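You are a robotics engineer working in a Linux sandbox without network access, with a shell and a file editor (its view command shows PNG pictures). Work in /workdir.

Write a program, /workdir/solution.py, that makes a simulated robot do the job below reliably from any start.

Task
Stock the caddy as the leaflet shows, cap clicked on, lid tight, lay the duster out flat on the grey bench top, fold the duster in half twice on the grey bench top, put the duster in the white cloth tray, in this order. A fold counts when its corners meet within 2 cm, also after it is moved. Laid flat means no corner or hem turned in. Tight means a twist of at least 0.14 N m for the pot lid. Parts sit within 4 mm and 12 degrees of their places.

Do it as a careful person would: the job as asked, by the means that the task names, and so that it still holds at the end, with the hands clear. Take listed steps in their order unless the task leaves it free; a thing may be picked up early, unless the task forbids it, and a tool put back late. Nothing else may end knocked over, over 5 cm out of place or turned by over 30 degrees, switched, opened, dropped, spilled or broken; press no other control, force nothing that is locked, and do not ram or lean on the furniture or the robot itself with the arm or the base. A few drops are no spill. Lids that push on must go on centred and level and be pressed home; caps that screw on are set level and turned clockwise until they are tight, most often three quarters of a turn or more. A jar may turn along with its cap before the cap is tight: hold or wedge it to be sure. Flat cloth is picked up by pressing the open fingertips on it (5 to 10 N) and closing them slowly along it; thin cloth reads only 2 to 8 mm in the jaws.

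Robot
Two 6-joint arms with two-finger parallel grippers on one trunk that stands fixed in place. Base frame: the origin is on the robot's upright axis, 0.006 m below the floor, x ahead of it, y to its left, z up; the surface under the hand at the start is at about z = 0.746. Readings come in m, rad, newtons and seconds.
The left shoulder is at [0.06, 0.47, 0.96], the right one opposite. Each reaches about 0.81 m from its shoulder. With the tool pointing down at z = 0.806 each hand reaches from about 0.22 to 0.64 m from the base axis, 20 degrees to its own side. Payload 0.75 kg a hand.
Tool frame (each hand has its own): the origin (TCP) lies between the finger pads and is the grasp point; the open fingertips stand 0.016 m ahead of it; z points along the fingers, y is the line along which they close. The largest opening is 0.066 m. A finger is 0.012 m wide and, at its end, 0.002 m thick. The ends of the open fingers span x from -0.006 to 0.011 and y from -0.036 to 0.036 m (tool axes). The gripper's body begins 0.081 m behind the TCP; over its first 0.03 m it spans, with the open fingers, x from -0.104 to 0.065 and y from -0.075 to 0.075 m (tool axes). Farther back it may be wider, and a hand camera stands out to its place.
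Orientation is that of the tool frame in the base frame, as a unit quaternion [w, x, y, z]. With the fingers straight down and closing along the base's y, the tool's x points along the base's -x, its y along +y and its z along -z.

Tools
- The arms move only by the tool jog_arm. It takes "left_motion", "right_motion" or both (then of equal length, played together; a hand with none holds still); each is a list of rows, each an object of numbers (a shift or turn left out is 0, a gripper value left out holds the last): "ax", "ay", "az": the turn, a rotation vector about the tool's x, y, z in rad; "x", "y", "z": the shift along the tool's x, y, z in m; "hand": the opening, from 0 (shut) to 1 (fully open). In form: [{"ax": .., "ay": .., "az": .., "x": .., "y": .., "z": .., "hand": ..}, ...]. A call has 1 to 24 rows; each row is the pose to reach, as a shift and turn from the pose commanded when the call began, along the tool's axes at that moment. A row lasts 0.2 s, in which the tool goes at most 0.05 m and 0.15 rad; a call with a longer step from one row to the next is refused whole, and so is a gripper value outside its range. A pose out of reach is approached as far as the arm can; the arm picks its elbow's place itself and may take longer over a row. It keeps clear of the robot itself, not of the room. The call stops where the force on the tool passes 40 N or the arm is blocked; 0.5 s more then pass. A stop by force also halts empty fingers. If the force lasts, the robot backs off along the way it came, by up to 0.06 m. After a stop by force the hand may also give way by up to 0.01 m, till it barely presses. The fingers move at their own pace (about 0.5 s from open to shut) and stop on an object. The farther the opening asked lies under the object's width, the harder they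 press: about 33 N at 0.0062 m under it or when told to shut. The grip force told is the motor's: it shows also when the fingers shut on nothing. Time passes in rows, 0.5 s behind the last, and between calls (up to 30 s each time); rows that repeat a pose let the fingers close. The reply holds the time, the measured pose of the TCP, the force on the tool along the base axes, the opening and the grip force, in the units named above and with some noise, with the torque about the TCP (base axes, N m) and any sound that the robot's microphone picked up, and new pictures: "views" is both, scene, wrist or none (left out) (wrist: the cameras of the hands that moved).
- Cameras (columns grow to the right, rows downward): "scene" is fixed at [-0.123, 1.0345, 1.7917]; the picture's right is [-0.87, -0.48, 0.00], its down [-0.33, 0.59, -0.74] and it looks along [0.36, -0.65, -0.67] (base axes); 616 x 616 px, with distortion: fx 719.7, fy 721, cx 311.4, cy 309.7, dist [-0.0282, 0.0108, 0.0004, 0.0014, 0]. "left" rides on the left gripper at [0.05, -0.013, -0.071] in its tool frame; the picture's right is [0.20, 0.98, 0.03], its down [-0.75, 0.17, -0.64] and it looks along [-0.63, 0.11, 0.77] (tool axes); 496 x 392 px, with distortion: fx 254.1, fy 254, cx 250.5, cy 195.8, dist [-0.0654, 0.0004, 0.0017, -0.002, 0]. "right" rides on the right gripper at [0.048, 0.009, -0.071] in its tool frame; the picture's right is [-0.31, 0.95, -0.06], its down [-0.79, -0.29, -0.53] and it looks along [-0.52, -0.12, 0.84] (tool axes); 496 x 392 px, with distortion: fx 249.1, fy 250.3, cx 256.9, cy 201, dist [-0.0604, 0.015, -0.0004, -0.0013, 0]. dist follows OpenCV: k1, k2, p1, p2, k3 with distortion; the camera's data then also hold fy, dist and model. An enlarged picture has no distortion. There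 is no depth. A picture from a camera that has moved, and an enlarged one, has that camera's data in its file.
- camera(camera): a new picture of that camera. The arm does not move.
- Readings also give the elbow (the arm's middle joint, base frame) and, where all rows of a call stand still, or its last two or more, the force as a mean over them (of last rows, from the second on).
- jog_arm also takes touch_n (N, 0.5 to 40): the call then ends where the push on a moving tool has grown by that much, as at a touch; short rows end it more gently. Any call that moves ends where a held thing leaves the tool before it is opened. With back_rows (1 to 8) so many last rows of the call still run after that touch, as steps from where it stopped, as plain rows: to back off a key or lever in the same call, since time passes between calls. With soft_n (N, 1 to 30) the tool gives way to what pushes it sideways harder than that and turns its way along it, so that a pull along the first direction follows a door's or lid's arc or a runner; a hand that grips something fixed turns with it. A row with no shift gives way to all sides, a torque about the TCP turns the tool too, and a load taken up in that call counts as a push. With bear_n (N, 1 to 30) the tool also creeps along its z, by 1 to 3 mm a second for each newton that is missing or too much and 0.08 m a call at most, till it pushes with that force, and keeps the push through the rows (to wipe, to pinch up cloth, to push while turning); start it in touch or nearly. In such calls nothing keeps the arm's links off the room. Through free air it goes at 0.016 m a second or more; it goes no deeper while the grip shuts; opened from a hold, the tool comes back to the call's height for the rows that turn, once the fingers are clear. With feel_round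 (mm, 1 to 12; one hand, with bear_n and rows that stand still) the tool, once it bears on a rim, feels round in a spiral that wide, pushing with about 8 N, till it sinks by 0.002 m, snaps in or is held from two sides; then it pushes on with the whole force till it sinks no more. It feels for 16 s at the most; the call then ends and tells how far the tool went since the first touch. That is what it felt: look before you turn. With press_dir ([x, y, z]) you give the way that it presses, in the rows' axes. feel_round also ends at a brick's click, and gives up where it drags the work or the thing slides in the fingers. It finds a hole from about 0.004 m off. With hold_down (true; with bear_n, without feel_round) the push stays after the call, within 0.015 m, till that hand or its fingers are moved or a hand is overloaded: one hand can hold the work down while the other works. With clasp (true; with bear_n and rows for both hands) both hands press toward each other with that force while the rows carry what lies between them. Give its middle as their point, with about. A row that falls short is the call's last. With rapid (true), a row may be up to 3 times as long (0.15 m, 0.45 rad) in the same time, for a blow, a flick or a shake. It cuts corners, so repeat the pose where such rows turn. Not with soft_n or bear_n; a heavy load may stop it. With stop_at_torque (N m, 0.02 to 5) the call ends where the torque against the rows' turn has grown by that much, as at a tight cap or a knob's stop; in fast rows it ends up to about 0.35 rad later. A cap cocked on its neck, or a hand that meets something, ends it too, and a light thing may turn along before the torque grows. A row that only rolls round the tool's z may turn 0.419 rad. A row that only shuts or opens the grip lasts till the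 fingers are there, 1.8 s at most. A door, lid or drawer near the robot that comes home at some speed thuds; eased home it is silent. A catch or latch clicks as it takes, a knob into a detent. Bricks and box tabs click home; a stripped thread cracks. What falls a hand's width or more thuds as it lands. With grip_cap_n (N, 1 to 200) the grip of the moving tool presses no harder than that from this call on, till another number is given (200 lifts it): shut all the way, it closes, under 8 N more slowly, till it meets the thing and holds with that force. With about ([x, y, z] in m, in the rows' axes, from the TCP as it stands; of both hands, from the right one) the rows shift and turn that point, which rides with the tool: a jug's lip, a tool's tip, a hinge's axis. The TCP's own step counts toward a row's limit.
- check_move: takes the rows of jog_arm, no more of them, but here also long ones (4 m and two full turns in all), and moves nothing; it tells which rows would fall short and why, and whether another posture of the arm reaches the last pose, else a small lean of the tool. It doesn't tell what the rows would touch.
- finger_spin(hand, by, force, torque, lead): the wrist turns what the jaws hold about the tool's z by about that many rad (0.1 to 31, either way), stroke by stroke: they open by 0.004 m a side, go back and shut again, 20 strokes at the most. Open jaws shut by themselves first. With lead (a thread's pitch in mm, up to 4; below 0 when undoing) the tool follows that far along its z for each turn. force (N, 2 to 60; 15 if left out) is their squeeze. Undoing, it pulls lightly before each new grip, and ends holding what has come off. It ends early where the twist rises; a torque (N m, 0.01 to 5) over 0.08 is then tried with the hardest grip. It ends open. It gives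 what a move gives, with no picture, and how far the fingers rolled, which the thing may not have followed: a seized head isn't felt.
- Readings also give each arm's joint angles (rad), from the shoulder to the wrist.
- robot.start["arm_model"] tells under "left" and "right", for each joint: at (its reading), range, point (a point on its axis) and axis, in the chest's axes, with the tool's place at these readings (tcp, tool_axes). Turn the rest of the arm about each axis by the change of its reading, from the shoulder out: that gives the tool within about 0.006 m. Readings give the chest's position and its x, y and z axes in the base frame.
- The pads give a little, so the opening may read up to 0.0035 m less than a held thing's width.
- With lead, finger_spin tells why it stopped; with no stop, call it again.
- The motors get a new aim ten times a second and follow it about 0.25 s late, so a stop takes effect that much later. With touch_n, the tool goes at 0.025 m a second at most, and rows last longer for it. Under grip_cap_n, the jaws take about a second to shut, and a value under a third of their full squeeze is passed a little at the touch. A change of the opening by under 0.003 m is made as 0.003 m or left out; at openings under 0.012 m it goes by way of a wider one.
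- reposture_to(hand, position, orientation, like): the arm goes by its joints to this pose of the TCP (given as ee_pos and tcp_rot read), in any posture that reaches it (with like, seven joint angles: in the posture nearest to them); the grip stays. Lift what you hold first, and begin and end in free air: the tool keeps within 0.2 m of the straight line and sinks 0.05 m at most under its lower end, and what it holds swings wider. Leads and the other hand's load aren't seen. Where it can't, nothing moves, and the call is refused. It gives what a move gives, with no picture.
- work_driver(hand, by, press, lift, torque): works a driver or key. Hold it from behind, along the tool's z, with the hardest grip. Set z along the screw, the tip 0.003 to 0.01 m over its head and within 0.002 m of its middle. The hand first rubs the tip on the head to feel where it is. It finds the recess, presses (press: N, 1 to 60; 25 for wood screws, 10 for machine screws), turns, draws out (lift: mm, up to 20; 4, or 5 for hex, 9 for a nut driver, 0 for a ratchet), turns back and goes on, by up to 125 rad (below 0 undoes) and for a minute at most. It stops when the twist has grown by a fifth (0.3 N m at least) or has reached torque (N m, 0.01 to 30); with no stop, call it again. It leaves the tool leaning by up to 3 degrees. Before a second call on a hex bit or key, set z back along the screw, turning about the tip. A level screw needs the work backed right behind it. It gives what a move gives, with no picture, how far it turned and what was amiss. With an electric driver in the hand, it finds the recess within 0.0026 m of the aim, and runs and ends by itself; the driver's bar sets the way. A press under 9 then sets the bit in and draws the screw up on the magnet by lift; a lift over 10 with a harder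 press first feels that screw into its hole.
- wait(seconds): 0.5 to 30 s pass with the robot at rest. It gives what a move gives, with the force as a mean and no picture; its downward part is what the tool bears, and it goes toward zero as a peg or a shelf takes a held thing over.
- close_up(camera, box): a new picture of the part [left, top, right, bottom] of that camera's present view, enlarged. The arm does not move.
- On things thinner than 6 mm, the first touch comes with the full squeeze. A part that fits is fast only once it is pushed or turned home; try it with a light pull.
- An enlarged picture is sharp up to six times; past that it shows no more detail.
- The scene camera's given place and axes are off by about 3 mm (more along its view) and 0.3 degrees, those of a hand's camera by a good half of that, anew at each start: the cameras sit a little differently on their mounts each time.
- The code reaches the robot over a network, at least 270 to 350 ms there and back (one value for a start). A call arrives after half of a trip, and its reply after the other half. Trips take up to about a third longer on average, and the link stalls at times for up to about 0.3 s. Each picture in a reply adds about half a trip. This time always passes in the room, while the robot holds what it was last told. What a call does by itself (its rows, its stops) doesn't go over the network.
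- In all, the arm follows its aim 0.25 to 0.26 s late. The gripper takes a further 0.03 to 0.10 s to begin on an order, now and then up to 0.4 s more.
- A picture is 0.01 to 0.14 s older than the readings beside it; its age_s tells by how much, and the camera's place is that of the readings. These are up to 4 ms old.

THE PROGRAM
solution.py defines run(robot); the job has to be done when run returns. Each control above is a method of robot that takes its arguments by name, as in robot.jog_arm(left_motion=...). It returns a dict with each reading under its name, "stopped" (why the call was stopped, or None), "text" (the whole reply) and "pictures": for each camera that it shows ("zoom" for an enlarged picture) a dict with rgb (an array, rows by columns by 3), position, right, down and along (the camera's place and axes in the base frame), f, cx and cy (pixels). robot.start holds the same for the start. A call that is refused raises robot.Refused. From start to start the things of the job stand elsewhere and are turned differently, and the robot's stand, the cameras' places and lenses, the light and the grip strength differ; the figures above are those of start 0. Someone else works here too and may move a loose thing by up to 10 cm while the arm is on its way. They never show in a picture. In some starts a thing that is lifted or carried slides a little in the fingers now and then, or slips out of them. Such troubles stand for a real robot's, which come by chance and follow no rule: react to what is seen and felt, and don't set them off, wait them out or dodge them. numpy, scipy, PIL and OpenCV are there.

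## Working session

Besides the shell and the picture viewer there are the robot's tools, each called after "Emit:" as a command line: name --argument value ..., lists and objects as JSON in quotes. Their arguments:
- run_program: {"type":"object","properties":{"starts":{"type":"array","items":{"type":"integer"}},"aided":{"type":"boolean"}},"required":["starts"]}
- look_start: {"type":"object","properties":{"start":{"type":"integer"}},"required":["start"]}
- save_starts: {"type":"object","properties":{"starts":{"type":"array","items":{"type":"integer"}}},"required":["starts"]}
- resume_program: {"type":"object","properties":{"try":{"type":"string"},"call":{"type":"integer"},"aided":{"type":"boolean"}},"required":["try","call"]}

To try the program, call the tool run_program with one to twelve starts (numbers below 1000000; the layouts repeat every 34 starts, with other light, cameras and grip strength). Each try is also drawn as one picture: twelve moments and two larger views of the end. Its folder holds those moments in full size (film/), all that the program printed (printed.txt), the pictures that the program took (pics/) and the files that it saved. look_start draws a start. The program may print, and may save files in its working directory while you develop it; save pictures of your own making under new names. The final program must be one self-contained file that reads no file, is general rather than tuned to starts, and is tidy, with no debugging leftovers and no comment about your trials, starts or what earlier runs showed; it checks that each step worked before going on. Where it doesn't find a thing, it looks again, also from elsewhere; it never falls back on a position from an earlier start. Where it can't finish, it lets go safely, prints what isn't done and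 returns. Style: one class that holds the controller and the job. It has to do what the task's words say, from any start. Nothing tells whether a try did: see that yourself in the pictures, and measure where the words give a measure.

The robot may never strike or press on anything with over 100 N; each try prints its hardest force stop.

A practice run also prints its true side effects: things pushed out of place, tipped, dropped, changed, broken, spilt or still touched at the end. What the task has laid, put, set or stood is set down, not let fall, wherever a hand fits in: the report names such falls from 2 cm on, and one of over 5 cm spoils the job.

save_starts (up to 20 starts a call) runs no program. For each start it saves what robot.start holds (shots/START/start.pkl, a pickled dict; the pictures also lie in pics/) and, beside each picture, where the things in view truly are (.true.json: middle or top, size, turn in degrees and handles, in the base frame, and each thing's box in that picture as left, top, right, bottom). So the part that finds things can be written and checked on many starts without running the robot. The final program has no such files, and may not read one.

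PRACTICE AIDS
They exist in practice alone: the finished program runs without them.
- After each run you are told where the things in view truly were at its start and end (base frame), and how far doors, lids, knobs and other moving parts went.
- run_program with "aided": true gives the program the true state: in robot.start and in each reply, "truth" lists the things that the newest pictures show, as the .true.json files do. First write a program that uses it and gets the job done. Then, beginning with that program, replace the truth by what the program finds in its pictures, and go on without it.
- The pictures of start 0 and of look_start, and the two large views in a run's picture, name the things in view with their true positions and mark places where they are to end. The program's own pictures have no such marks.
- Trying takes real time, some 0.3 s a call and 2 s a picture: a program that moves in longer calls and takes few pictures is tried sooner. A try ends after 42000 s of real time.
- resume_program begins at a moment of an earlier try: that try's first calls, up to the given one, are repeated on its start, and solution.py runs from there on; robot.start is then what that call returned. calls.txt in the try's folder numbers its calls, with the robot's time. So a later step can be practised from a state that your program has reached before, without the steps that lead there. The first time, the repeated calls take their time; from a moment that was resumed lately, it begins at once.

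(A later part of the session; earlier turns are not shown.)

View /workdir/tmp/o.png

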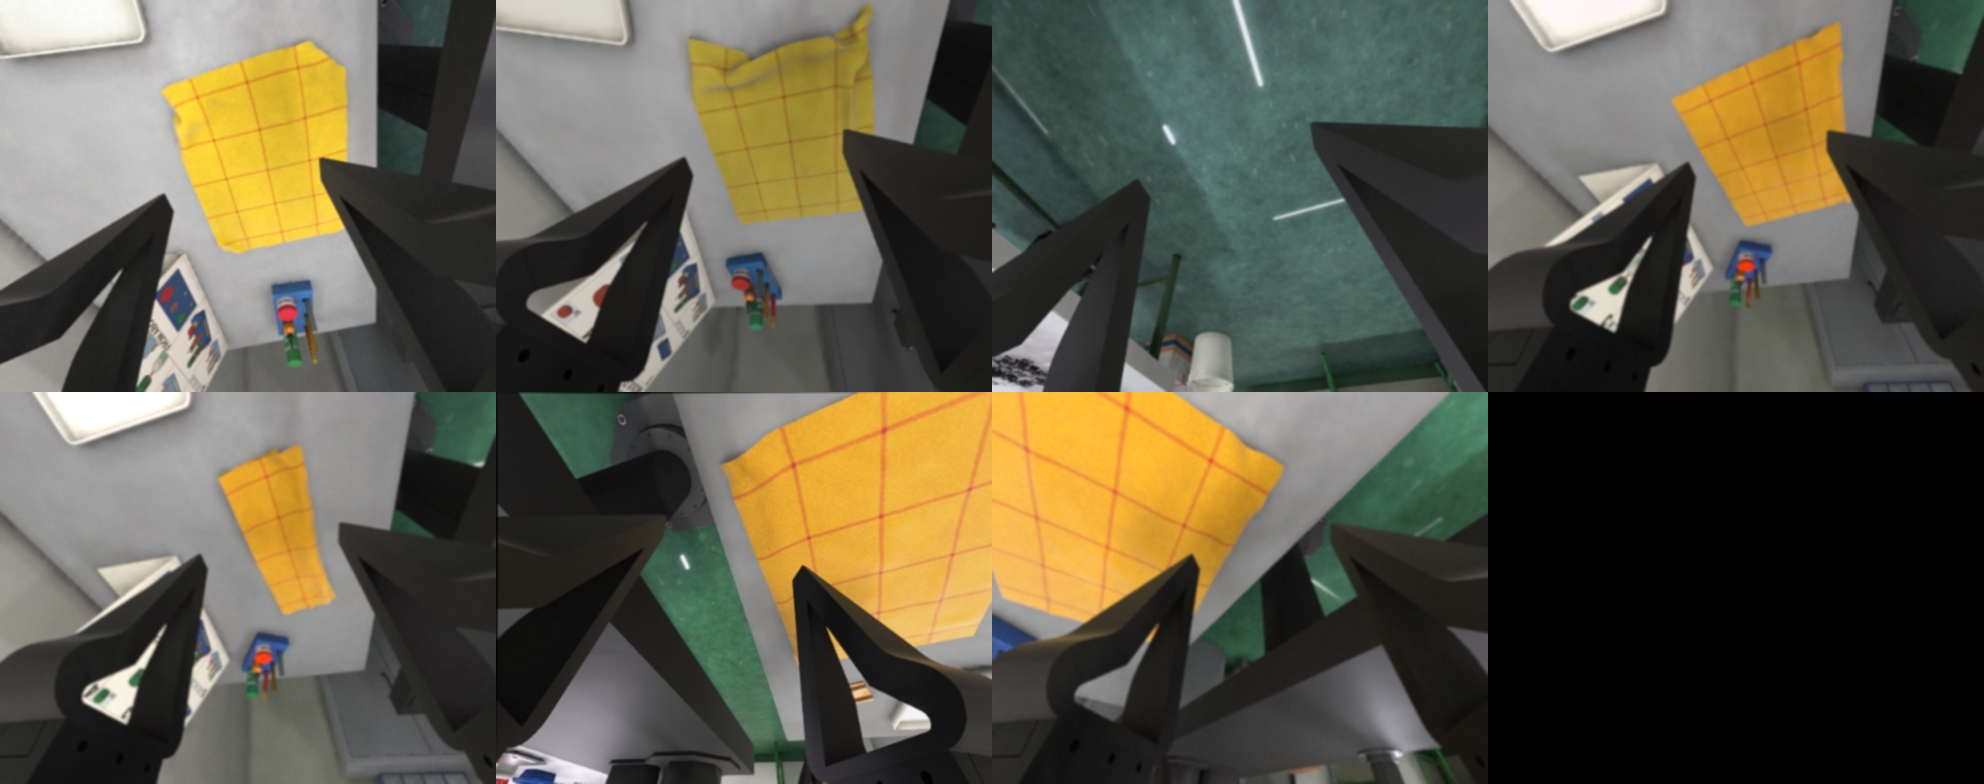

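```bash
cd /workdir && for r in 085_start23 085_start27; do awk '/cloth track/{c=4} c-->0 || /hanging/' runs/$r/notes.txt | tail -n 12 | cut -c1-200; done; python tmp/show.py 4 490 085_start7:536,539,541,545 085_start27:514,517,519,523 085_start23:490,493,495,499
```

```text
[442 858.2]    SNAP hanging [[471, 117, 278], [473, -137, 277], [487, -169, 73], [486, 128, 57]] [0.0022, 0.0026] [299, 296]
[467 912.7]    SNAP hanging [[464, 126, 294], [489, -162, 289], [492, -180, 58], [474, 154, 54]] [0.0024, 0.0024] [298, 296]
[490 963.7]    SNAP hanging [[466, 134, 282], [502, -156, 282], [508, -184, 55], [481, 164, 57]] [0.002, 0.0026] [297, 296]
[493 971.9] cloth track [0.41] [ 5.5  12.55  2.44] [[528, 138, 72], [563, -148, 74], [413, -203, 1], [371, 150, 3]]
[495 977.6]    SNAP down [[395, 139, 3], [429, -179, 4], [413, -202, 1], [369, 150, 4]] [0.002, 0.0026] [3, 3]
[501 990.9] cloth area 0.512 sides [361. 138. 362. 137.] dent 7 | (0.52, 13) [[356, 151, 4], [402, -201, 8], [398, -206, 1], [349, 147, 3]] ('GAP', [8, 9, 355, 356, 359, 352])
[501 990.9] MARK seen real 1499 cpu 52
[537 1079.2] cloth track [0.78] [ 21.34 -14.24  -0.15] [[613, 74, 4], [459, 62, 193], [421, 58, 182], [610, 80, 3]]
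[539 1084.2]    SNAP right [[613, 74, 4], [605, 69, 42], [613, 53, 53], [610, 80, 3]] 0.0022 78 [-4.  -0.9  2.3]
[543 1090.8]    SNAP left [[613, 74, 4], [607, 71, 42], [616, 58, 49], [610, 80, 3]] 0.0026 161 [-2.8  2.1  2.7]
[550 1105.8] cloth area 0.275 sides [182. 153. 179. 143.] dent 7 | (0.26, 20) [[611, 79, 4], [614, 82, 4], [624, 72, 16], [608, 84, 3]] ('GAP', [5, 18, 4, 23, 19, 6])
[490 948.6]    SNAP hanging [[490, 145, 286], [478, -136, 277], [472, -160, 45], [505, 169, 52]] [0.0025, 0.0023] [297, 298]
[513 1000.9]    SNAP hanging [[484, 160, 275], [491, -138, 286], [490, -159, 47], [501, 188, 54]] [0.0023, 0.0028] [294, 293]
[516 1009.2] cloth track [0.69] [-25.48   0.08   4.02] [[545, 161, 68], [551, -134, 79], [373, -161, 1], [381, 193, 2]]
[518 1014.9]    SNAP down [[404, 179, 1], [395, -141, 2], [375, -162, 1], [374, 192, 2]] [0.0023, 0.0028] [2, 3]
[524 1028.1] cloth area 0.5 sides [362. 136. 359. 133.] dent 8 | (0.52, 18) [[371, 200, 6], [366, -153, 3], [357, -163, 1], [357, 191, 2]] ('GAP', [17, 13, 353, 354, 363, 344])
[524 1028.1] MARK seen real 1429 cpu 59
[560 1118.1] cloth track [0.76] [35.62 -7.6  -4.14] [[622, 96, 6], [450, 95, 167], [447, 63, 184], [612, 108, 2]]
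[562 1123.1]    SNAP right [[621, 96, 5], [583, 95, 46], [610, 70, 35], [612, 107, 2]] 0.0023 80 [-3.7 -1.4  2.9]
[566 1129.8]    SNAP left [[622, 96, 6], [585, 97, 46], [612, 73, 34], [612, 108, 2]] 0.0032 164 [-2.3  2.1  2.9]
[573 1146.2] cloth area 0.253 sides [174. 141. 180. 140.] dent 9 | (0.26, 24) [[621, 97, 2], [595, 109, 10], [611, 86, 24], [612, 107, 2]] ('GAP', [13, 31, 29, 30, 26, 18])
```

View /workdir/tmp/o.png

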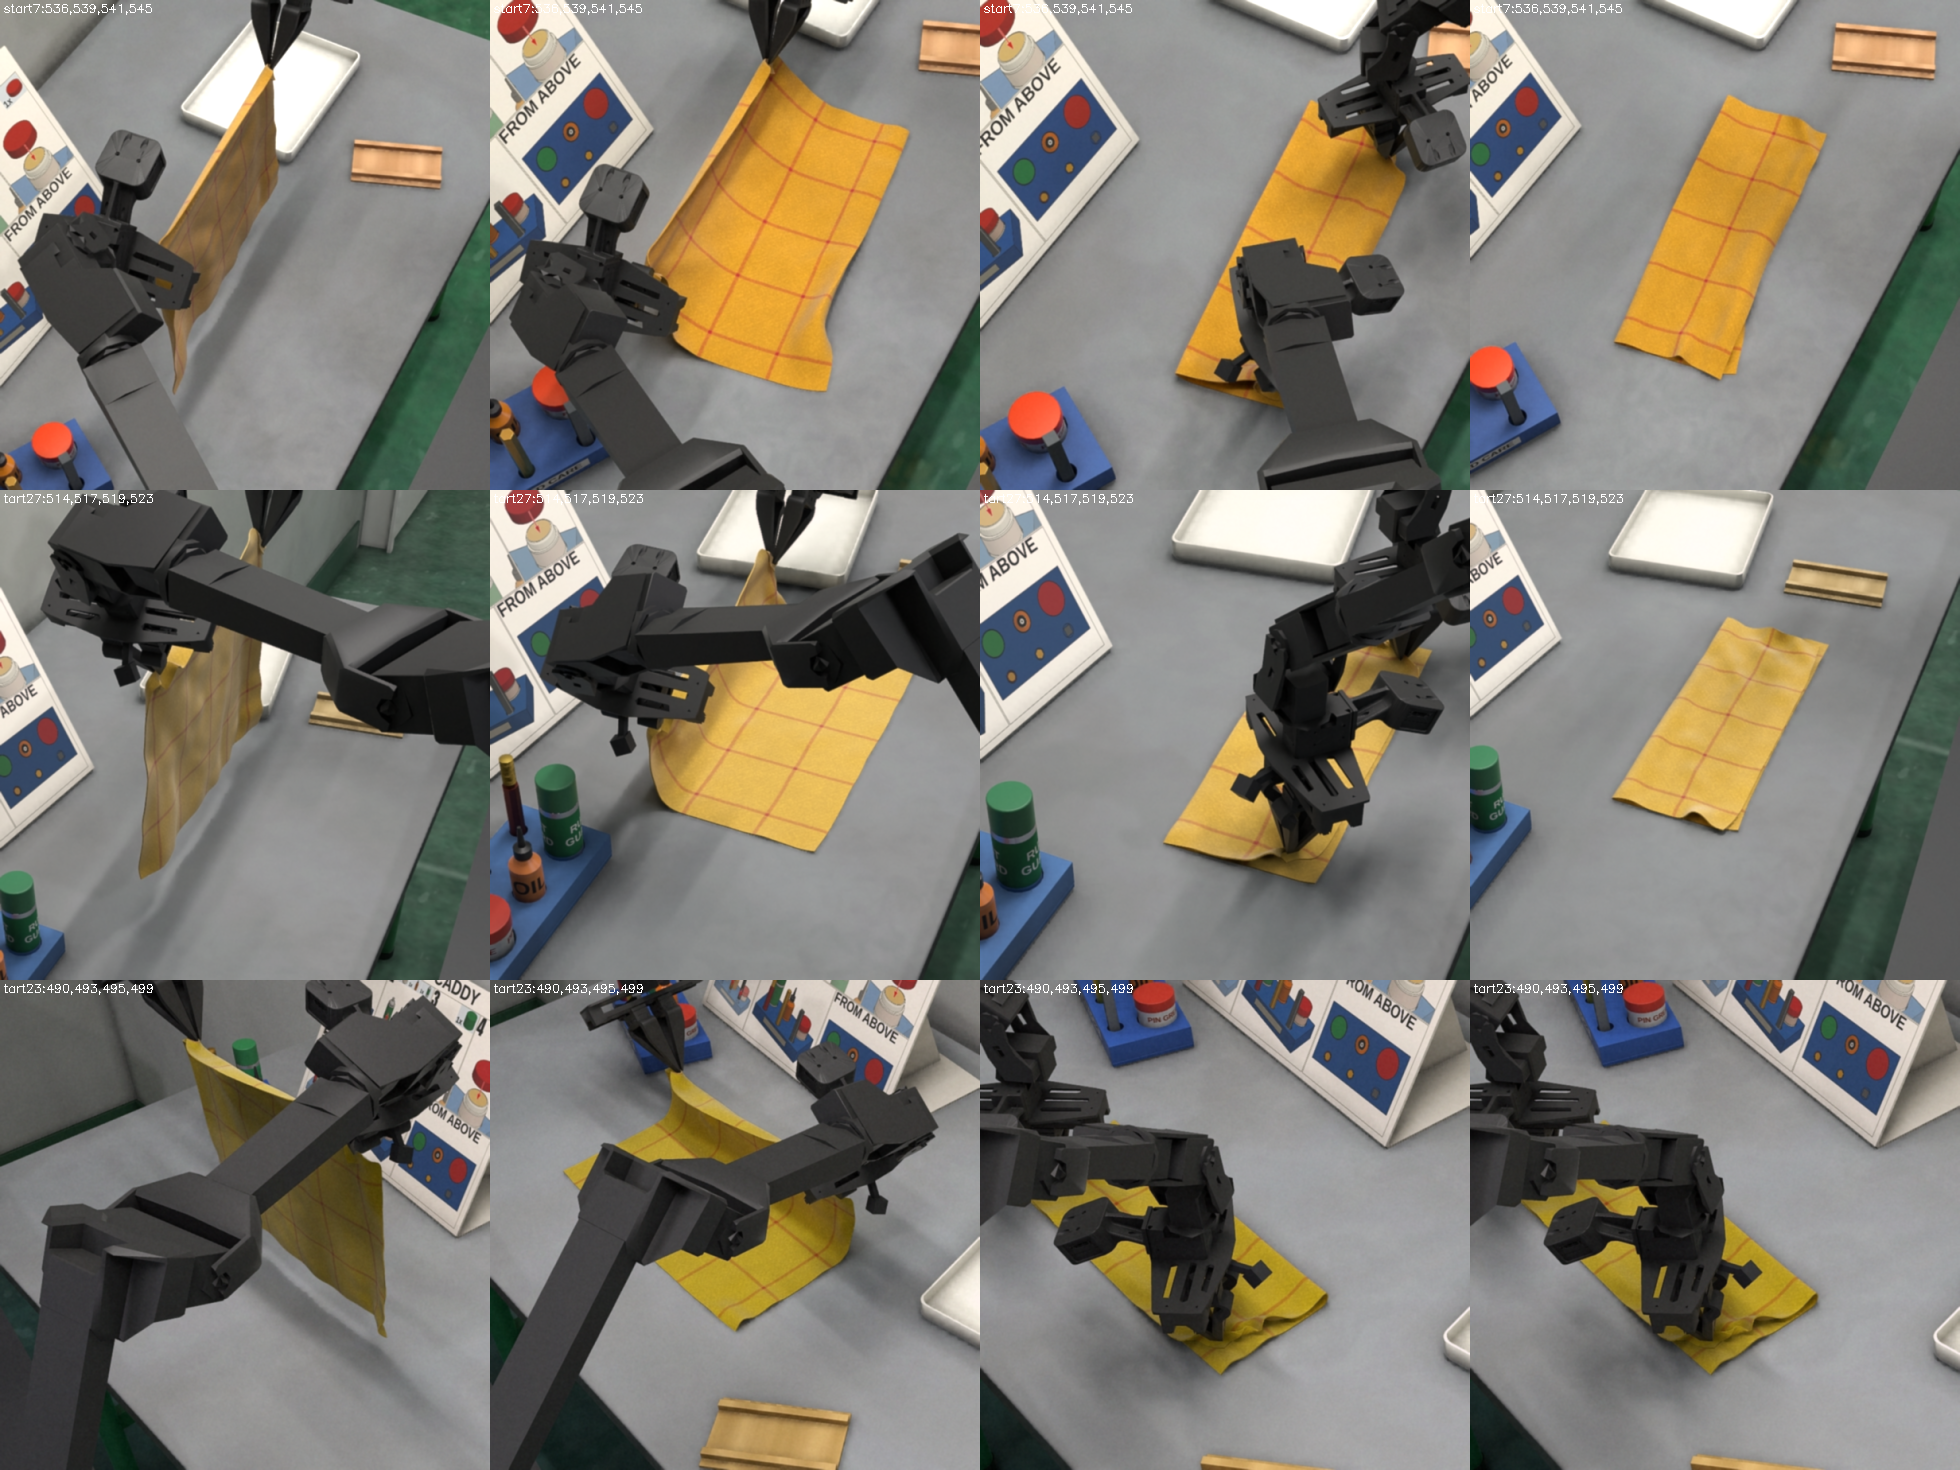

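```bash
cd /workdir && cp -r src src_bak_092 && cat tmp/lay.py dev/ed.py && python dev/show.py trace_edges match_pattern polish likely_poses; python tmp/e.py '085*' 4 2>&1 | head -50
```

```text
from dev.util import *
def layout(s):
    D={}
    for g in glob.glob(f'/workdir/shots/{s}/pics/*.true.json'):
        U=json.load(open(g));U=U if isinstance(U,list) else U.get('things');D.update({t['name']:t for t in U})
    class R: start=pickle.load(open(f'/workdir/shots/{s}/start.pkl','rb'))
    j=Dev(R);j.note=lambda *a:0;j.D=D;j.level=D['care caddy']['centre'][2]-.015 if 'care caddy' in D else .74
    for n,t in (('caddy','care caddy'),('tray','cloth tray'),('tray','white cloth tray'),('rest','tool rest'),('leaflet','leaflet'),('duster','duster'),('bench','grey bench top')):
        if t in D and n not in j.place:
            p=np.array(D[t]['centre'] if 'centre' in D[t] else D[t]['top'],float);p[2]=j.level;Q=about_z(np.radians(D[t].get('yaw',0)))
            if n=='leaflet':p=p-Q@[0,.085,0]
            j.place[n]=pose(Q,p)
    if 'rest' not in j.place: j.place['rest']=pose(np.eye(3),flat(D['brass rod']['centre'])+j.level*UP)
    j.bench=j.place.pop('bench',None);j.seated=list(SEATS)
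    if 'caddy' in j.place: j.move_caddy(j.place['caddy'])
    return j
def plot(j,extra=(),S=300):
    im=np.full((int(.85*S),int(1.3*S),3),60,np.uint8);P=lambda p:np.round(np.c_[(.65-p[:,1])*S,(.9-p[:,0])*S]).astype(np.int32)
    if j.bench is not None: cv2.fillPoly(im,[P(carry(j.bench,box_corners((*BENCH_SIZE,0)))[:4])],(150,150,150))
    for n,c in (('caddy',(200,80,0)),('tray',(255,255,255)),('rest',(80,130,190)),('leaflet',(200,220,220))):
        if n in j.place: cv2.fillPoly(im,[P(j.extent(n)[:4])],c)
    if 'duster' in j.place: cv2.circle(im,tuple(P(j.place['duster'][None,:3,3])[0].tolist()),int(.1*S),(0,200,230),1)
    for h in HANDS: cv2.circle(im,tuple(P(SHOULDER[h][None])[0].tolist()),int(.7*S),(0,0,0),1)
    for e in extra: cv2.polylines(im,[P(np.array(e))],True,(0,0,255),1)
    return im
if __name__=='__main__':
    ims=[]
    for s in range(34):
        j=layout(s)
        if s==0:print(list(j.D),j.D.get('grey bench top'))
        im=plot(j,S=230);cv2.putText(im,str(s),(3,14),0,.5,(0,255,255));ims.append(im)
    mont(ims,'tmp/o.png',6)
def sub(f,a,b,n=1):
    f='/workdir/src/'+f if '/' not in f else f
    s=open(f).read();assert a in s,(f,a);open(f,'w').write(s.replace(a,b,n))
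def put(f,name,text):
    """replace the function or method `name` by text"""
    import re
    f='/workdir/src/'+f if '/' not in f else f
    s=open(f).read();m=re.search(r'^( *)(@staticmethod\n *)?def '+name+r'\(',s,re.M);assert m,(f,name)
    e=re.compile(r'\n+(?= {0,%d}\S)'%len(m[1])).search(s,m.end())
    open(f,'w').write(s[:m.start()]+text.strip('\n')+(s[e.start():] if e else '\n'))
def trace_edges(view, frame, edges, reach):
    """Look across each model edge for the true one.

    Gives the model points, the normals of the planes through the eye and the
    edges found, and a weight that is 0 where nothing was found.
    """
    local = np.vstack([edge[0] for edge in edges])
    colours = np.concatenate([[edge[2]] * len(edge[0]) for edge in edges])
    points = carry(frame, local)
    pixels = project(view, points)
    along = unit(project(view, points + 1e-4 * np.vstack([edge[1] for edge in edges]) @ frame[:3, :3].T) - pixels)
    outward = np.stack([-along[:, 1], along[:, 0]], -1)
    span = max(2.5, reach * view["lens"][0, 0] / np.median(length(points - view["eye"])))
    step = max(0.5, span / 30)
    gap = max(1, round(2.0 / step))
    count = int(span / step)
    offsets = np.arange(-count - gap, count + gap + 1) * step
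    across = pixels[:, None] + offsets[:, None] * outward[:, None]
    slope = length(np.gradient(sample(view["image"], across), axis=1))[:, gap:-gap] / min(step, 1.0)
    score = np.sqrt(slope)
    for colour in set(colours) - {"any", "slate"}:
        share = sample(tint(view, colour), across[colours == colour])
        score[colours == colour] *= ramp(share[:, :-2 * gap] - share[:, 2 * gap:], 0.03, 0.5)
    offsets = offsets[gap:-gap]
    best = (score * (1 - 0.4 * (offsets / span) ** 2)).argmax(1)
    rows = np.arange(len(best))
    near = slope * (np.abs(offsets - offsets[best][:, None]) <= max(2.5, step))
    near = np.maximum(near - 0.6 * near.max(1, keepdims=True), 1e-12)
    found = pixels + outward * ((near * offsets).sum(1) / near.sum(1))[:, None]
    weight = ramp(score[rows, best], 0.08, 0.16) * in_picture(view, found, 4)
    planes = unit(np.cross(sight_lines(view, found), sight_lines(view, found + along)))
    return local, planes, weight
def match_pattern(chart, grid, pattern, half, yaws, allowed=True):
    """For each yaw the best place of a level pattern in a chart: (score, pose), the best first."""
    local = level_grid(np.zeros(3), half, grid[0, 1, 0] - grid[0, 0, 0])
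    found = []
    for yaw in yaws:
        x, y, _ = np.moveaxis(local @ about_z(yaw), -1, 0)
        weights = pattern(x, y).astype(np.float32)
        score = cv2.filter2D(chart.astype(np.float32), -1, weights / weights[weights > 0].sum(),
                             borderType=cv2.BORDER_CONSTANT)
        best = np.unravel_index((score + 9 * allowed).argmax(), score.shape)
        found.append((score[best], pose(about_z(yaw), grid[best])))
    return sorted(found, key=lambda entry: -entry[0])
def polish(views, outline, start, spread, pivot):
    """Search at random round a pose for the one that agrees best with some views: (score, pose)."""
    random, to_pivot = np.random.default_rng(0), pose(np.eye(3), pivot)
    middle, shape = np.zeros(6), np.eye(6)
    for gap in (0.003, 0.0025, 0.002, 0.0015, 0.0012, 0.001, 0.0008, 0.0007, 0.0007):
        draws = middle + np.vstack([np.zeros(6), random.normal(size=(200, 6)) @ np.linalg.cholesky(shape).T])
        frames = start @ to_pivot @ np.array([nudge(draw * spread) for draw in draws]) @ inverse(to_pivot)
        scores = np.mean([agreement(view, outline, frames, gap) for view in views], 0)
        order = np.argsort(0.002 * (draws ** 2).sum(1) - scores)
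        best = draws[order[:20]]
        middle, shape = best.mean(0), 0.15 * shape + 0.85 * np.cov(best.T)
    return scores[order[0]], frames[order[0]]
def likely_poses(view, outline, centres, yaws, gap):
    """The poses, the best first, at which an outline has its colours inside and not outside."""
    tiles = np.unique(np.round(centres[:, 0] / 0.1) * 1000 + np.round(centres[:, 1] / 0.1), return_inverse=True)[1]
    found = []
    for tile, yaw in itertools.product(np.unique(tiles), yaws):
        spots, rotation = centres[tiles == tile], about_z(yaw)
        eye = (view["eye"] - spots.mean(0)) @ rotation
        edges = outline(eye)
        stride = max(1, sum(len(edge[0]) for edge in edges) // 45)
        scores = []
        for points, directions, colour in edges:
            across = gap * unit(np.cross(eye - points, directions))
            pixels = [project(view, spots[:, None] + side[::stride] @ rotation.T)
                      for side in (points + across, points - across)]
            inner, outer = (sample(view["image"] if colour == "any" else tint(view, colour), side) for side in pixels)
            step = 3 * length(inner - outer) if colour == "any" else inner - outer
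            scores.append(np.clip(step * (3 if colour in ("light", "blue") else 1), -1, 1)
                          * in_picture(view, pixels[0]) * in_picture(view, pixels[1]))
        score = np.hstack(scores).mean(1) if scores else np.zeros(1)
        found.append((score.max(), pose(rotation, spots[score.argmax()])))
    distinct = []
    for score, frame in sorted(found, key=lambda entry: -entry[0])[:200]:
        if all(length(frame[:3, 3] - other[:3, 3]) > 0.025 for _, other in distinct):
            distinct.append((score, frame))
    return distinct
== runs/085_start1
 409 |l0 ( 46  15  1) (  5  17  1) ( 14   9  7) ( 56  -9  2) 2.5 |r1 ( 42 -95 12) ( 33 -92 13) (-21  36  1) (  7  38  1) 3.2
 433 |l0 ( 54   4  2) ( 11  -1  1) ( 13  -4  1) ( 47 -28  1) 2.0 |r1 (  6  78  1) (-36  77  1) (-47  67  1) (-26  63  1) 3.8
 456 |l0 ( 54   3  1) ( 11  -1  1) ( 14  -4  1) ( 33 -13  4) 2.0 |r1 (-19  74  1) (-48  74  1) (-76  62  1) (-71  67  1) 2.0
 478 |l0 ( 56   2  4) ( 10   1  1) ( 15  -8  5) (  0 -62  5) 2.7 |r1 (-54  37  1) (-69  31  1) (-54  22  1) (-52  23  1) 3.6
== runs/085_start11
 451 |l0 ( 66   7  1) ( 16  -0  1) ( 17  -3  1) ( 60   6  1) 4.6 |r1 ( 49   9  1) (  8  13  1) ( 14   7  1) ( 51  12  1) 2.4
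 474 |l0 ( 58   9  1) ( 13  12  0) (  2 -26  2) ( 18 -31  1) 7.5 |r1 ( 47   8  1) (  1   9  1) (  2  14  1) ( 40  13  1) 2.7
 498 |l0 ( 56  -0  1) ( 19  -1  1) ( 17  -2  1) ( 57  -1  1) 10.0 |r1 ( 44  10  1) (  3  10  1) (  4  11  1) ( 37  15  1) 2.6
 522 |l0 ( 66   2  1) ( 27   0  1) ( 29 -16  5) ( 66  -2  5) 1.7 |r1 ( 53  10  1) (  1  13  1) (  1  14  1) ( 35  14  1) 2.2
== runs/085_start22
 549 |l0 ( 50  -3  1) (  5  -2  1) ( 12  -8  1) ( 55  -7  1) 1.5 |r1 ( 74 -20  1) ( 30 -16  1) ( 28 -20  1) ( 66 -25  4) 3.2
 578 |l0 ( 50  -0  1) ( -2  -4  2) ( -3  -4  4) ( 35  -1  1) 2.2 |r1 ( 77 -39  4) ( 40 -23  1) ( 37 -34  1) ( 69 -41  4) 2.4
 600 |l0 ( 51   5  1) (  7  11  1) ( -1   6  1) ( 32 -10  1) 1.7 |r1 ( 87 -56  4) ( 64 -34  2) (-67  17  1) (-68  20  1) 2.4
 629 |l0 ( 47   2  1) (  7   9  1) ( 11  10  1) ( 53 -21  1) 2.0 |r1 (-27  19  1) (-64   2  1) (-69  22  2) (-35  24  1) 4.9
== runs/085_start23
 436 |l0 ( 54   4  1) (  9   8  1) (  7   7  1) ( 51   3  1) 2.2 |r1 ( 79   0  1) ( 28   1  3) ( 32  17  6) ( 73  11  4) 5.7
 460 |l0 ( 53   1  1) (  6  -2  1) ( 12 -15  1) ( 41 -15  3) 2.4 |r1 ( 55   3  4) ( 13  -0  1) ( 15  -0  1) ( 45 -11  3) 2.4
 485 |l0 ( 50  -1  3) (  6   3  1) ( 11  11  3) ( 49  -4  4) 2.2 |r1 ( 53   5  3) ( 11  10  1) ( 10  10  4) ( 44   3  8) 2.6
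== runs/085_start24
 514 |l0 ( 55   7  1) ( 11  11  0) ( 16  -4  1) ( 51  -4  1) 4.6 |r1 ( 54  -1  3) ( 12   3  1) ( 11   3  1) ( 42  -9  1) 2.7
 538 |l0 ( 53   9  1) ( 12  12  1) ( 14   6  1) ( 24  10  1) 4.0 |r1 ( 56  -2  1) (  9  -2  1) (  9  -1  1) ( 42 -11  3) 2.3
 560 |l0 ( 48  13  1) (  7  17  0) ( 15  10  1) ( 52  14  1) 4.4 |r1 ( 53  -2  3) ( 12  -2  1) (  9  -4  1) ( 44  -9  3) 2.5
 582 |l0 ( 47  11  1) (  2  13  0) ( -1 -12  0) (  7 -18  1) 3.4 |r1 ( 52  -1  3) (  8  -2  0) (  5  -4  1) ( 36 -12  2) 2.5
== runs/085_start27
 482 |l0 ( 54  -1  1) (  1   1  0) (  2   1  0) ( 49  -5  2) 2.8 |r1 ( 59   8  1) ( 21  15  1) ( 18  11  1) ( 47   8  4) 4.1
 508 |l0 ( 52  -2  2) ( 10   9  0) ( 10  10  1) ( 48   0  6) 2.3 |r1 ( 53   3  4) (  8   3  1) (  6   5  2) ( 36  -7  3) 2.8
== runs/085_start3
 499 |l0 ( 56   2  1) (  7   3  1) (  0   4  1) ( 42 -10  2) 2.6 |r1 ( 54  -2  1) (  9 -13  1) ( 38  18  8) ( 42  33  1) 2.2
 553 |l0 ( 57   2  3) ( 15  -6  1) ( 16 -10  1) ( 57 -10  1) 2.0 |r1 ( 57  -1  1) (  9   3  1) (  8   2  1) ( 46 -10  3) 3.6
 577 |l0 ( 56   2  1) ( 11   9  1) ( 10  10  1) ( 26   6  1) 2.4 |r1 ( 54   4  3) (  8   6  1) (  9   8  1) ( 48  -5  3) 2.9
 602 |l0 ( 54   3  1) ( 11   3  1) (  5   0  3) ( 51  -4  2) 8.3 |r1 ( 54   8  3) (  0  10  1) (  8  10  1) ( 52   2  4) 3.1
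== runs/085_start4
 434 |l3 ( 52  -4  1) ( 11  -3  1) (  4  -2  7) ( 64  28  1) 2.3 |r2 ( -5  26  1) (-12  23  1) (-11  22  1) ( 20  52  1) 2.7
 456 |l0 ( 56   3  1) (  3   3  1) ( -0   4  1) ( 36 -13  1) 2.3 |r1 ( 42 -19  1) ( 12 -15  1) (-28  24  1) ( 14  32  1) 2.3
 481 |l0 ( 52   3  1) (  4   3  1) (  1   3  2) ( 41  -7  1) 2.3 |r1 ( 24  36  1) ( -9  41  1) (-22  36  1) ( 17  35  1) 2.3
 504 |l0 ( 52   2  1) (  4   1  1) ( 11  -5  1) ( 38 -23  1) 2.3 |r1 ( 25  29  1) ( -1  41  1) (-18  31  1) ( 14  29  1) 2.3
== runs/085_start7
 483 |l0 ( 53   2  1) (  5   1  0) ( 10  -7  3) ( 30 -15  7) 2.6 |r1 ( 55   3  1) ( 20  17  1) ( 19  17  1) ( 50  16  3) 3.2
 507 |l0 ( 50   2  7) (  5   2  0) ( 12  -8  1) ( 44 -21  2) 2.6 |r1 ( 56   5  3) ( 11   8  1) ( 10   7  1) ( 49  -1  2) 2.9
 530 |l0 ( 52   2  2) (  8  -2  0) ( 12  -8  3) ( 46  -3  2) 2.6 |r1 ( 57   5  2) ( 11  11  1) ( 11  12  1) ( 37  -1  1) 2.6
```

```bash
cd /workdir && cat > tmp/k1.py <<'E'
from dev.util import *
from lay import layout,plot
import os
ims=[]
for s in sorted(int(x) for x in os.listdir('shots') if x.isdigit()):
    j=layout(s)
    if j.bench is None: print(s,'none');continue
    e=j.bench[:3,1]*-np.sign(j.bench[0,1]);p=j.bench[:3,3]+e*BENCH_SIZE[1]/2;t=np.cross(UP,e)
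    X=lambda y:(p+t*(y-p[1])/t[1])[0]
    print(s,'%.0f/%.0f'%(X(.18)*1e3,X(-.18)*1e3),end=' | ')
    if s<34 or s in(63,60): im=plot(j,S=230);cv2.putText(im,str(s),(3,14),0,.5,(0,255,255));ims.append(im)
print(j.D['grey bench top'])
mont(ims,'tmp/o.png',6)
E
python tmp/k1.py; cut -c1-200 runs/087_start17/notes.txt | tail -32
```

```text
0 228/247 | 1 none
2 221/215 | 3 none
4 233/252 | 5 265/227 | 6 260/266 | 7 270/270 | 8 199/243 | 9 270/276 | 10 205/236 | 11 236/198 | 12 240/246 | 13 228/216 | 14 255/261 | 15 287/280 | 16 276/257 | 17 206/225 | 18 311/267 | 19 244/263 | 20 269/244 | 21 213/245 | 22 225/238 | 23 234/272 | 24 278/247 | 25 226/264 | 26 none
27 258/245 | 28 245/239 | 29 235/216 | 30 288/269 | 31 304/273 | 32 256/256 | 33 235/203 | 34 none
35 none
36 221/215 | 37 237/231 | 38 233/252 | 39 265/227 | 40 260/266 | 41 none
42 198/242 | 43 270/277 | 44 205/236 | 45 236/198 | 46 240/246 | 47 none
48 255/261 | 49 238/232 | 50 276/257 | 51 257/276 | 52 311/267 | 53 none
54 269/244 | 55 213/245 | 56 none
57 234/272 | 58 278/247 | 59 226/264 | 60 306/679 | 61 none
62 245/239 | 63 237/218 | 64 288/269 | 65 255/223 | 66 256/256 | 67 235/203 | 77 none
85 257/276 | 88 219/193 | 94 none
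111 270/277 | 128 306/679 | 145 270/276 | 162 none
179 270/276 | 196 none
[504 980.8] cloth area 0.497 sides [358. 135. 355. 137.] dent 4 | (0.51, 17) [[599, 63, 5], [248, 69, 6], [246, 78, 0], [601, 71, 1]] ('GAP', [9, 11, 351, 355, 353, 353])
[504 980.8] folding place 0.0411 [0.43 0.  ] 0.0
[504 980.8] MARK turned real 8 cpu 3
[507 991.8] aim left [-0.16  0.29] 1.0
[508 991.8] aim right [ 0.46 -0.5 ] 1.0
[516 1010.9]    SNAP left [[584, 68, 5], [250, 66, 4], [258, 76, 0], [586, 76, 1]] 0.0267 6 [-2.8  6.3  6.1] 0.0039
[519 1015.6]    SNAP left [[589, 69, 5], [248, 64, 4], [245, 71, 1], [591, 77, 1]] 0.0267 126 [-1.6  4.4  4.6]
[521 1019.1]    SNAP left [[589, 68, 5], [243, 58, 7], [239, 66, 6], [591, 77, 1]] 0.0267 113 [ 3.2 -2.2 -3.2]
[523 1021.8]    SNAP left [[589, 68, 5], [242, 55, 19], [237, 62, 14], [591, 77, 1]] 0.0029 128 [ 0.1 -2.   3.3]
[528 1035.8]    SNAP right [[589, 65, 5], [242, 55, 19], [237, 63, 14], [590, 73, 1]] 0.0036 86 [0.9 2.  4.9] 0.0
[530 1040.9] cloth track [0.5] [26.13 -9.58 -2.61] [[587, 65, 5], [429, 60, 186], [420, 60, 194], [589, 73, 1]]
[532 1045.9]    SNAP right [[587, 65, 5], [577, 61, 34], [586, 58, 38], [589, 73, 1]] 0.0027 81 [-2.9 -1.3  1.9]
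[536 1052.2]    SNAP left [[586, 66, 5], [578, 63, 34], [588, 60, 38], [589, 73, 1]] 0.0027 163 [-3.2  2.4  2. ]
[543 1068.5] cloth area 0.249 sides [174. 140. 175. 139.] dent 9 | (0.26, 21) [[586, 67, 2], [588, 68, 3], [594, 67, 7], [589, 73, 1]] ('GAP', [6, 7, 2, 9, 9, 5])Traceback (most recent call last):
  File "/workdir/tmp/k1.py", line 12, in <module>
    print(j.D['grey bench top'])
          ~~~^^^^^^^^^^^^^^^^^^
KeyError: 'grey bench top'
```

View /workdir/tmp/o.png

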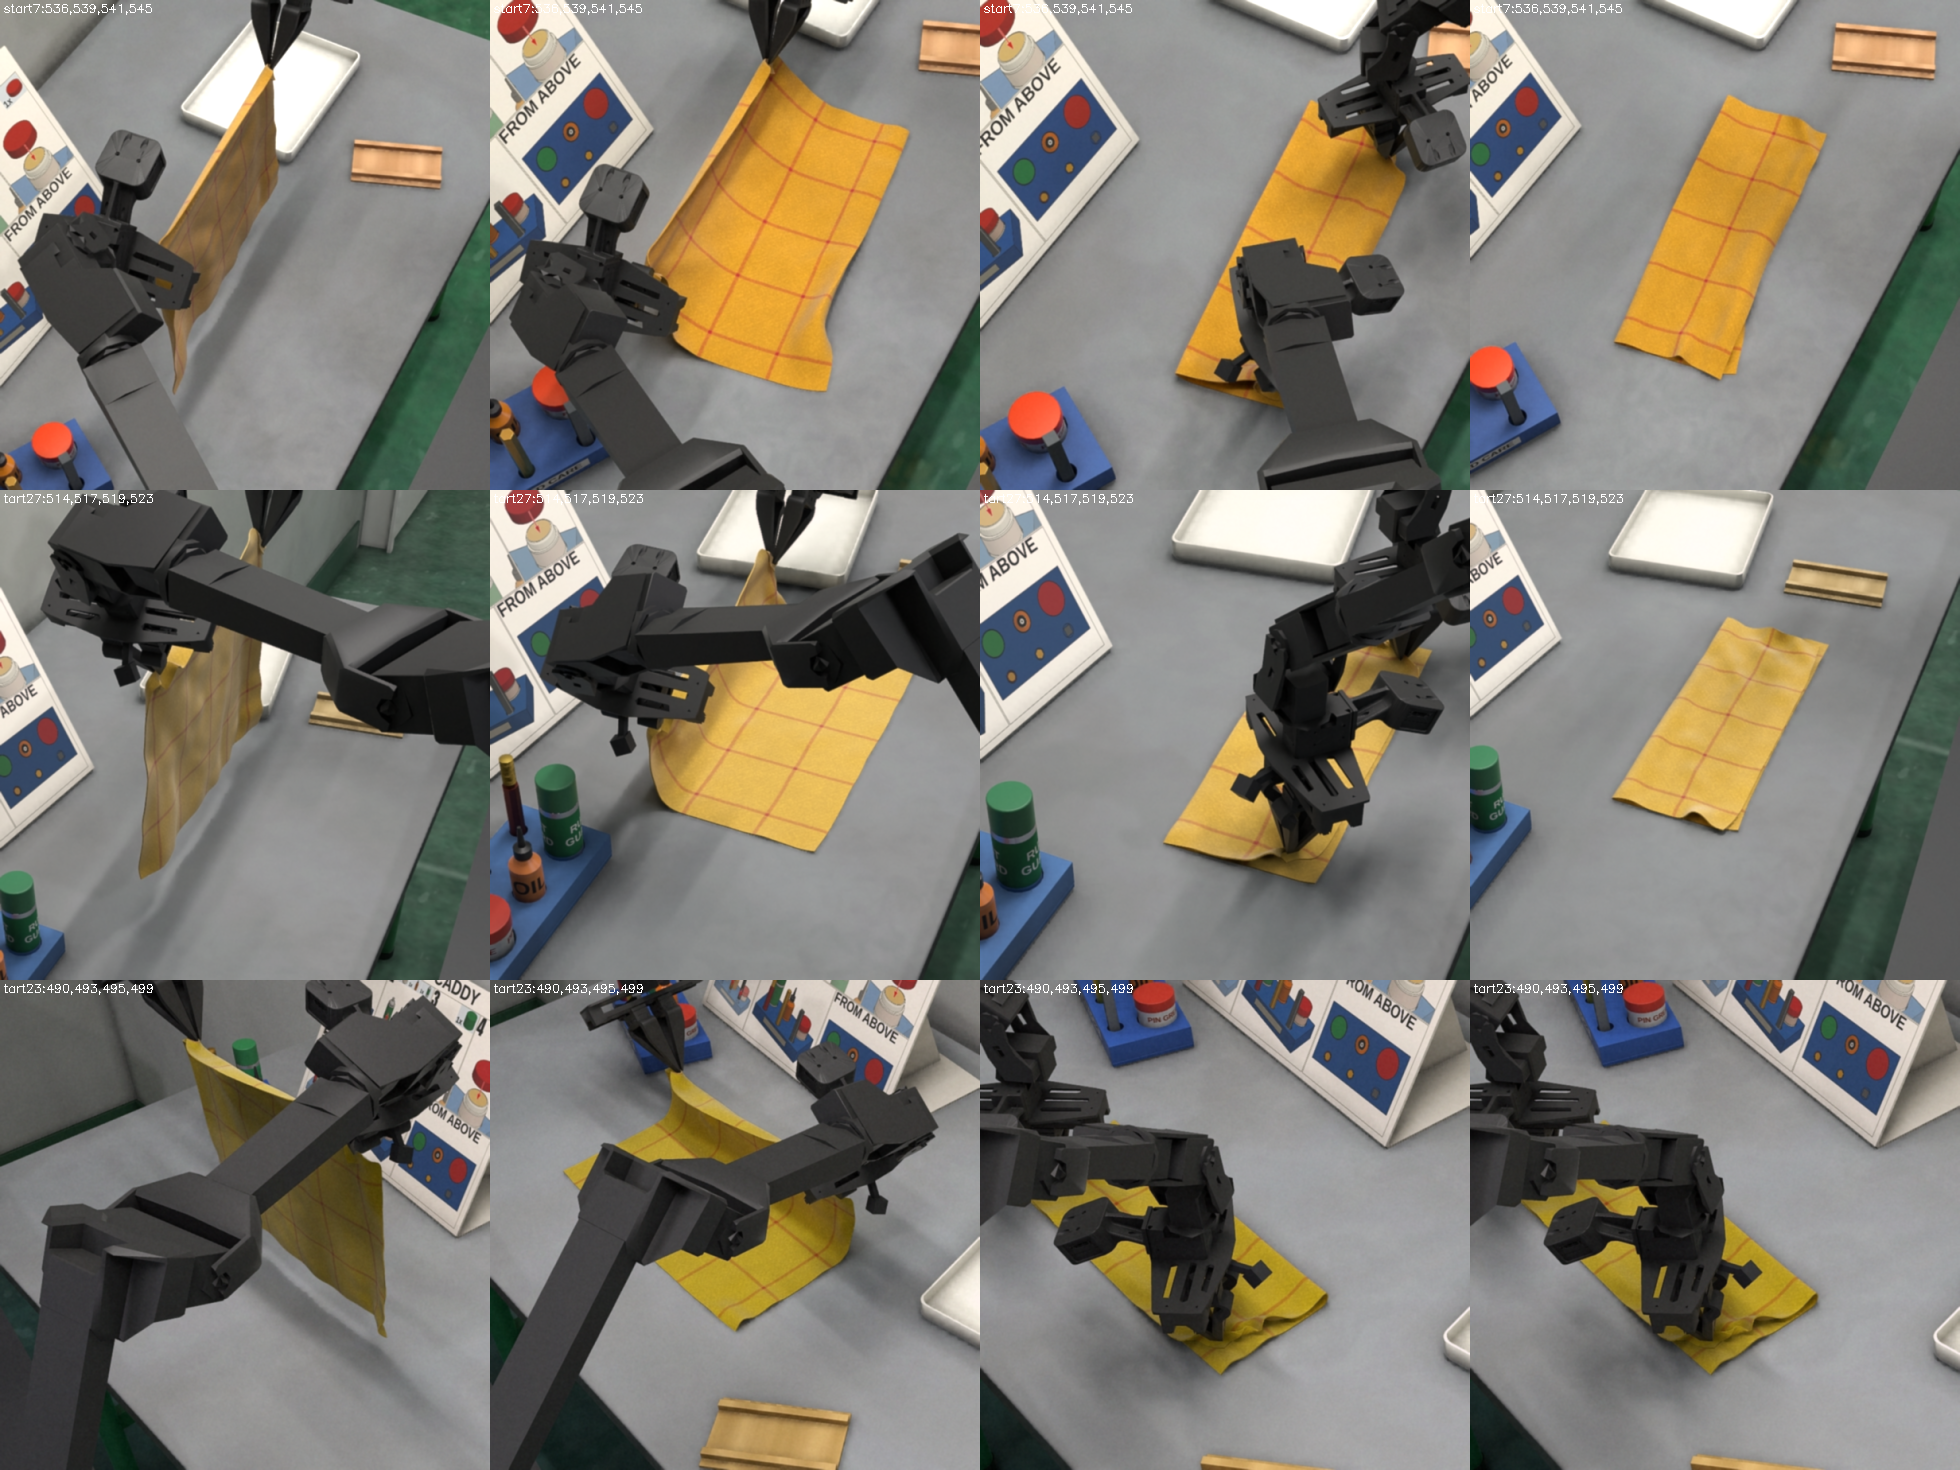

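```bash
cd /workdir && grep -n "cloth_share\|self.park(\|rim_of\|wall" src/*.py | cut -c1-150 && python dev/show.py slab_pattern outside_box search_duster && cat > tmp/p1.py <<'E'
from dev.ed import *
F='70_cloth.py'
put('35_plan.py','park','''
    def park(self, points):
        """Take both arms out of the scene camera's way to some points."""
        self.go({hand: self.resting_posture(hand, points) for hand in HANDS})

    def go(self, goals):
        """Take both arms to some postures at once, and open the empty hands."""
        paths = {hand: self.route(hand, q) for hand, q in goals.items() if np.abs(q - self.q[hand]).max() > 0.05}
        if paths:
            self.follow(paths, {hand: OPENING for hand in paths if not self.held[hand]})
''')
put(F,'cloth_share','''
    def cloth_chart(self, views, grid):
        """For places on the bench: 1 where the duster shows, -1 where a view shows bare ground, else 0."""
        cloth, bare = 0.0, 0.0
        for view in views:
            share, (_, saturation, value) = tint(view, "cloth").copy(), cv2.split(view["hsv"])
            for name in {"rest", "oil", "rod", "brush"} & set(self.place):
                hull = cv2.convexHull(project(view, self.extent(name, margin=0.004)).clip(-9999, 9999).astype(np.int32))
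                cv2.fillConvexPoly(share, hull * (np.abs(hull).max() < 9999), 0)
            pixels, printed = project(view, grid), self.on_leaflet(view, grid.reshape(-1, 3)).reshape(grid.shape[:-1])
            cloth = np.maximum(cloth, sample(share, pixels) * ~printed)
            bare = np.maximum(bare, sample(cv2.erode(ramp(value, 0.64, 0.76) * ramp(saturation, 0.28, 0.18), np.ones((3, 3))), pixels))
        return cloth * (1 - bare) - bare
''')
put(F,'see_duster','''
    def see_duster(self):
        """The duster's rim on the bench, as both hands' cameras see it from above."""
        for half in (0.3, 0.45, 0.45, 0.3):
            centre, goals = flat(self.place["duster"][:3, 3]) + self.level * UP, {}
            for hand in HANDS:
                aside = centre - 0.1 * SENSE[hand] * EY
                q = self.outlook(hand, aside, 0.4, SENSE[hand] * np.pi / 2 - bearing(aside - SHOULDER[hand]))
                goals[hand] = self.resting_posture(hand) if q is None else q
            self.go(goals)
            views, grid = [self.look(hand) for hand in HANDS], level_grid(centre, half, 0.0015)
            rim = rim_of(np.maximum(self.cloth_chart(views, grid + 0.002 * UP), 0), grid)
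            if rim is not None:
                self.place["duster"] = pose(self.place["duster"][:3, :3], (rim.min(0) + rim.max(0)) / 2)
                if length(self.place["duster"][:3, 3] - centre) < 0.08:
                    self.cloth_note(views, rim)  #D
                    return rim
        raise RuntimeError("the duster was not found")
''')
put(F,'stance','''
    def stance(self, hand, spot, ways, moves=(), partner=None, wall=None):
        """The best pose of fingertips that stand level round a spot, close along one of some ways and can make some moves.

        The hand's bulk is turned away from a partner's spot.  A wall is a frame whose x-z plane
        the hand must not cross.  Gives (merit, pose) or None.
        """
        options, toward = [], SENSE[hand] * EY if partner is None else unit(partner - spot)
        for way, flip in itertools.product(np.atleast_2d(ways), (-1, 1)):
            for lean in sorted(np.arange(-6, 7) * 0.14, key=abs):
                tips = pose(pointing_down(bearing(way) + flip * np.pi / 2, lean), spot)
                tools = [tips @ pose(np.eye(3), -TIPS)]
                tools += [self.reachable(hand, move @ tips) if move[2] @ tips[:, 3] > spot[2] + 0.1 else move @ tools[0] for move in moves]
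                if wall is not None and (SENSE[hand] * carry(inverse(wall) @ tools[0], hand_points(0.02))[:, 1]).max() > -0.006:
                    continue
                eases = list(itertools.takewhile(lambda ease: ease is not None, (self.ease(hand, tool, 0.05, ()) for tool in tools)))
                if len(eases) == len(tools) and np.ptp([self.posture(hand, tool) for tool in tools], axis=0).max() < 3.0:
                    options.append((np.mean(eases) - 0.6 * abs(lean) + 0.3 * tips[:3, 0] @ toward, tips))
        return max(options, key=lambda option: option[0], default=None)
''')
E
grep -n "SENSE\[hand\] \* tips\[1, 0\]" src/70_cloth.py
```

```text
src/20_vision.py:142:        wall = half > 0.1 and high > low
src/20_vision.py:143:        if wall:
src/20_vision.py:147:            edges.append(arc_outline(high * UP, radius, right, (left if wall else right) + 2 * np.pi, colour))
src/20_vision.py:148:        elif wall:
src/20_vision.py:152:        elif wall:
src/20_vision.py:415:def rim_of(share, grid):
src/40_look.py:122:            self.park(np.vstack([before, self.caddy_corners(margin=margin)]))
src/40_look.py:137:            self.park(points)
src/50_find.py:129:        self.park(np.repeat(area, np.round(8 * nearness).astype(int), 0))
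src/60_stock.py:420:        self.park(points)
src/70_cloth.py:69:    def cloth_share(self, view, spots):
src/70_cloth.py:84:            self.park(level_grid(centre, 0.22, 0.04).reshape(-1, 3),
src/70_cloth.py:88:            share = np.minimum(self.cloth_share(view, grid), 1 - sample(bare, project(second, grid)))
src/70_cloth.py:89:            rim = rim_of(share, grid - 0.002 * UP)
src/70_cloth.py:114:    def stance(self, hand, spot, across, moves=(), wall=None):
src/70_cloth.py:117:        A wall is a frame whose x-z plane the hand must not cross.  Gives (merit, pose) or None.
src/70_cloth.py:123:            if wall is not None and max((SENSE[hand] * carry(inverse(wall) @ tool, hand_points(0.02))[:, 1]).max()
src/70_cloth.py:379:        wall = corner @ pose(np.eye(3), -0.007 * EY)
src/70_cloth.py:380:        return self.stance("right", carry(corner, [0.028, -0.027, 0]), corner[:3, 0], wall=wall)
src/70_cloth.py:574:        rim = rim_of(self.cloth_share(view, grid), grid - 0.008 * UP)
src/70_cloth.py:579:        """Turn the folded duster's last crease toward the tray, tow it in and slide it clear of the walls."""
def slab_pattern(x, y, size):
    out = outside_box(x, y, size)
    return np.where(out < 0, 1.0, -1.0 * (out < 0.2 * min(size[:2])))
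def outside_box(x, y, size):
    return np.maximum(np.abs(x) - size[0] / 2, np.abs(y) - size[1] / 2)
    def search_duster(self, view):
        grid = level_grid(np.array([0.48, 0.0, self.level + 0.015]), 0.85, 0.005)
        chart = sample(tint(view, "cloth"), project(view, grid)) * (self.bench_margin(grid) > -0.02)
        chart = cv2.GaussianBlur(chart * ~self.on_leaflet(view, grid.reshape(-1, 3)).reshape(chart.shape), (0, 0), 11)
        self.note('duster', chart.max(), self.miss('duster', pose(np.eye(3), grid.reshape(-1, 3)[chart.argmax()])))  #D
        if chart.max() > 0.55:
            self.place["duster"] = pose(self.bench[:3, :3], grid.reshape(-1, 3)[chart.argmax()] - 0.015 * UP)
128:                options.append((np.mean(eases) - 0.6 * abs(lean) - 0.3 * SENSE[hand] * tips[1, 0], tips))
```

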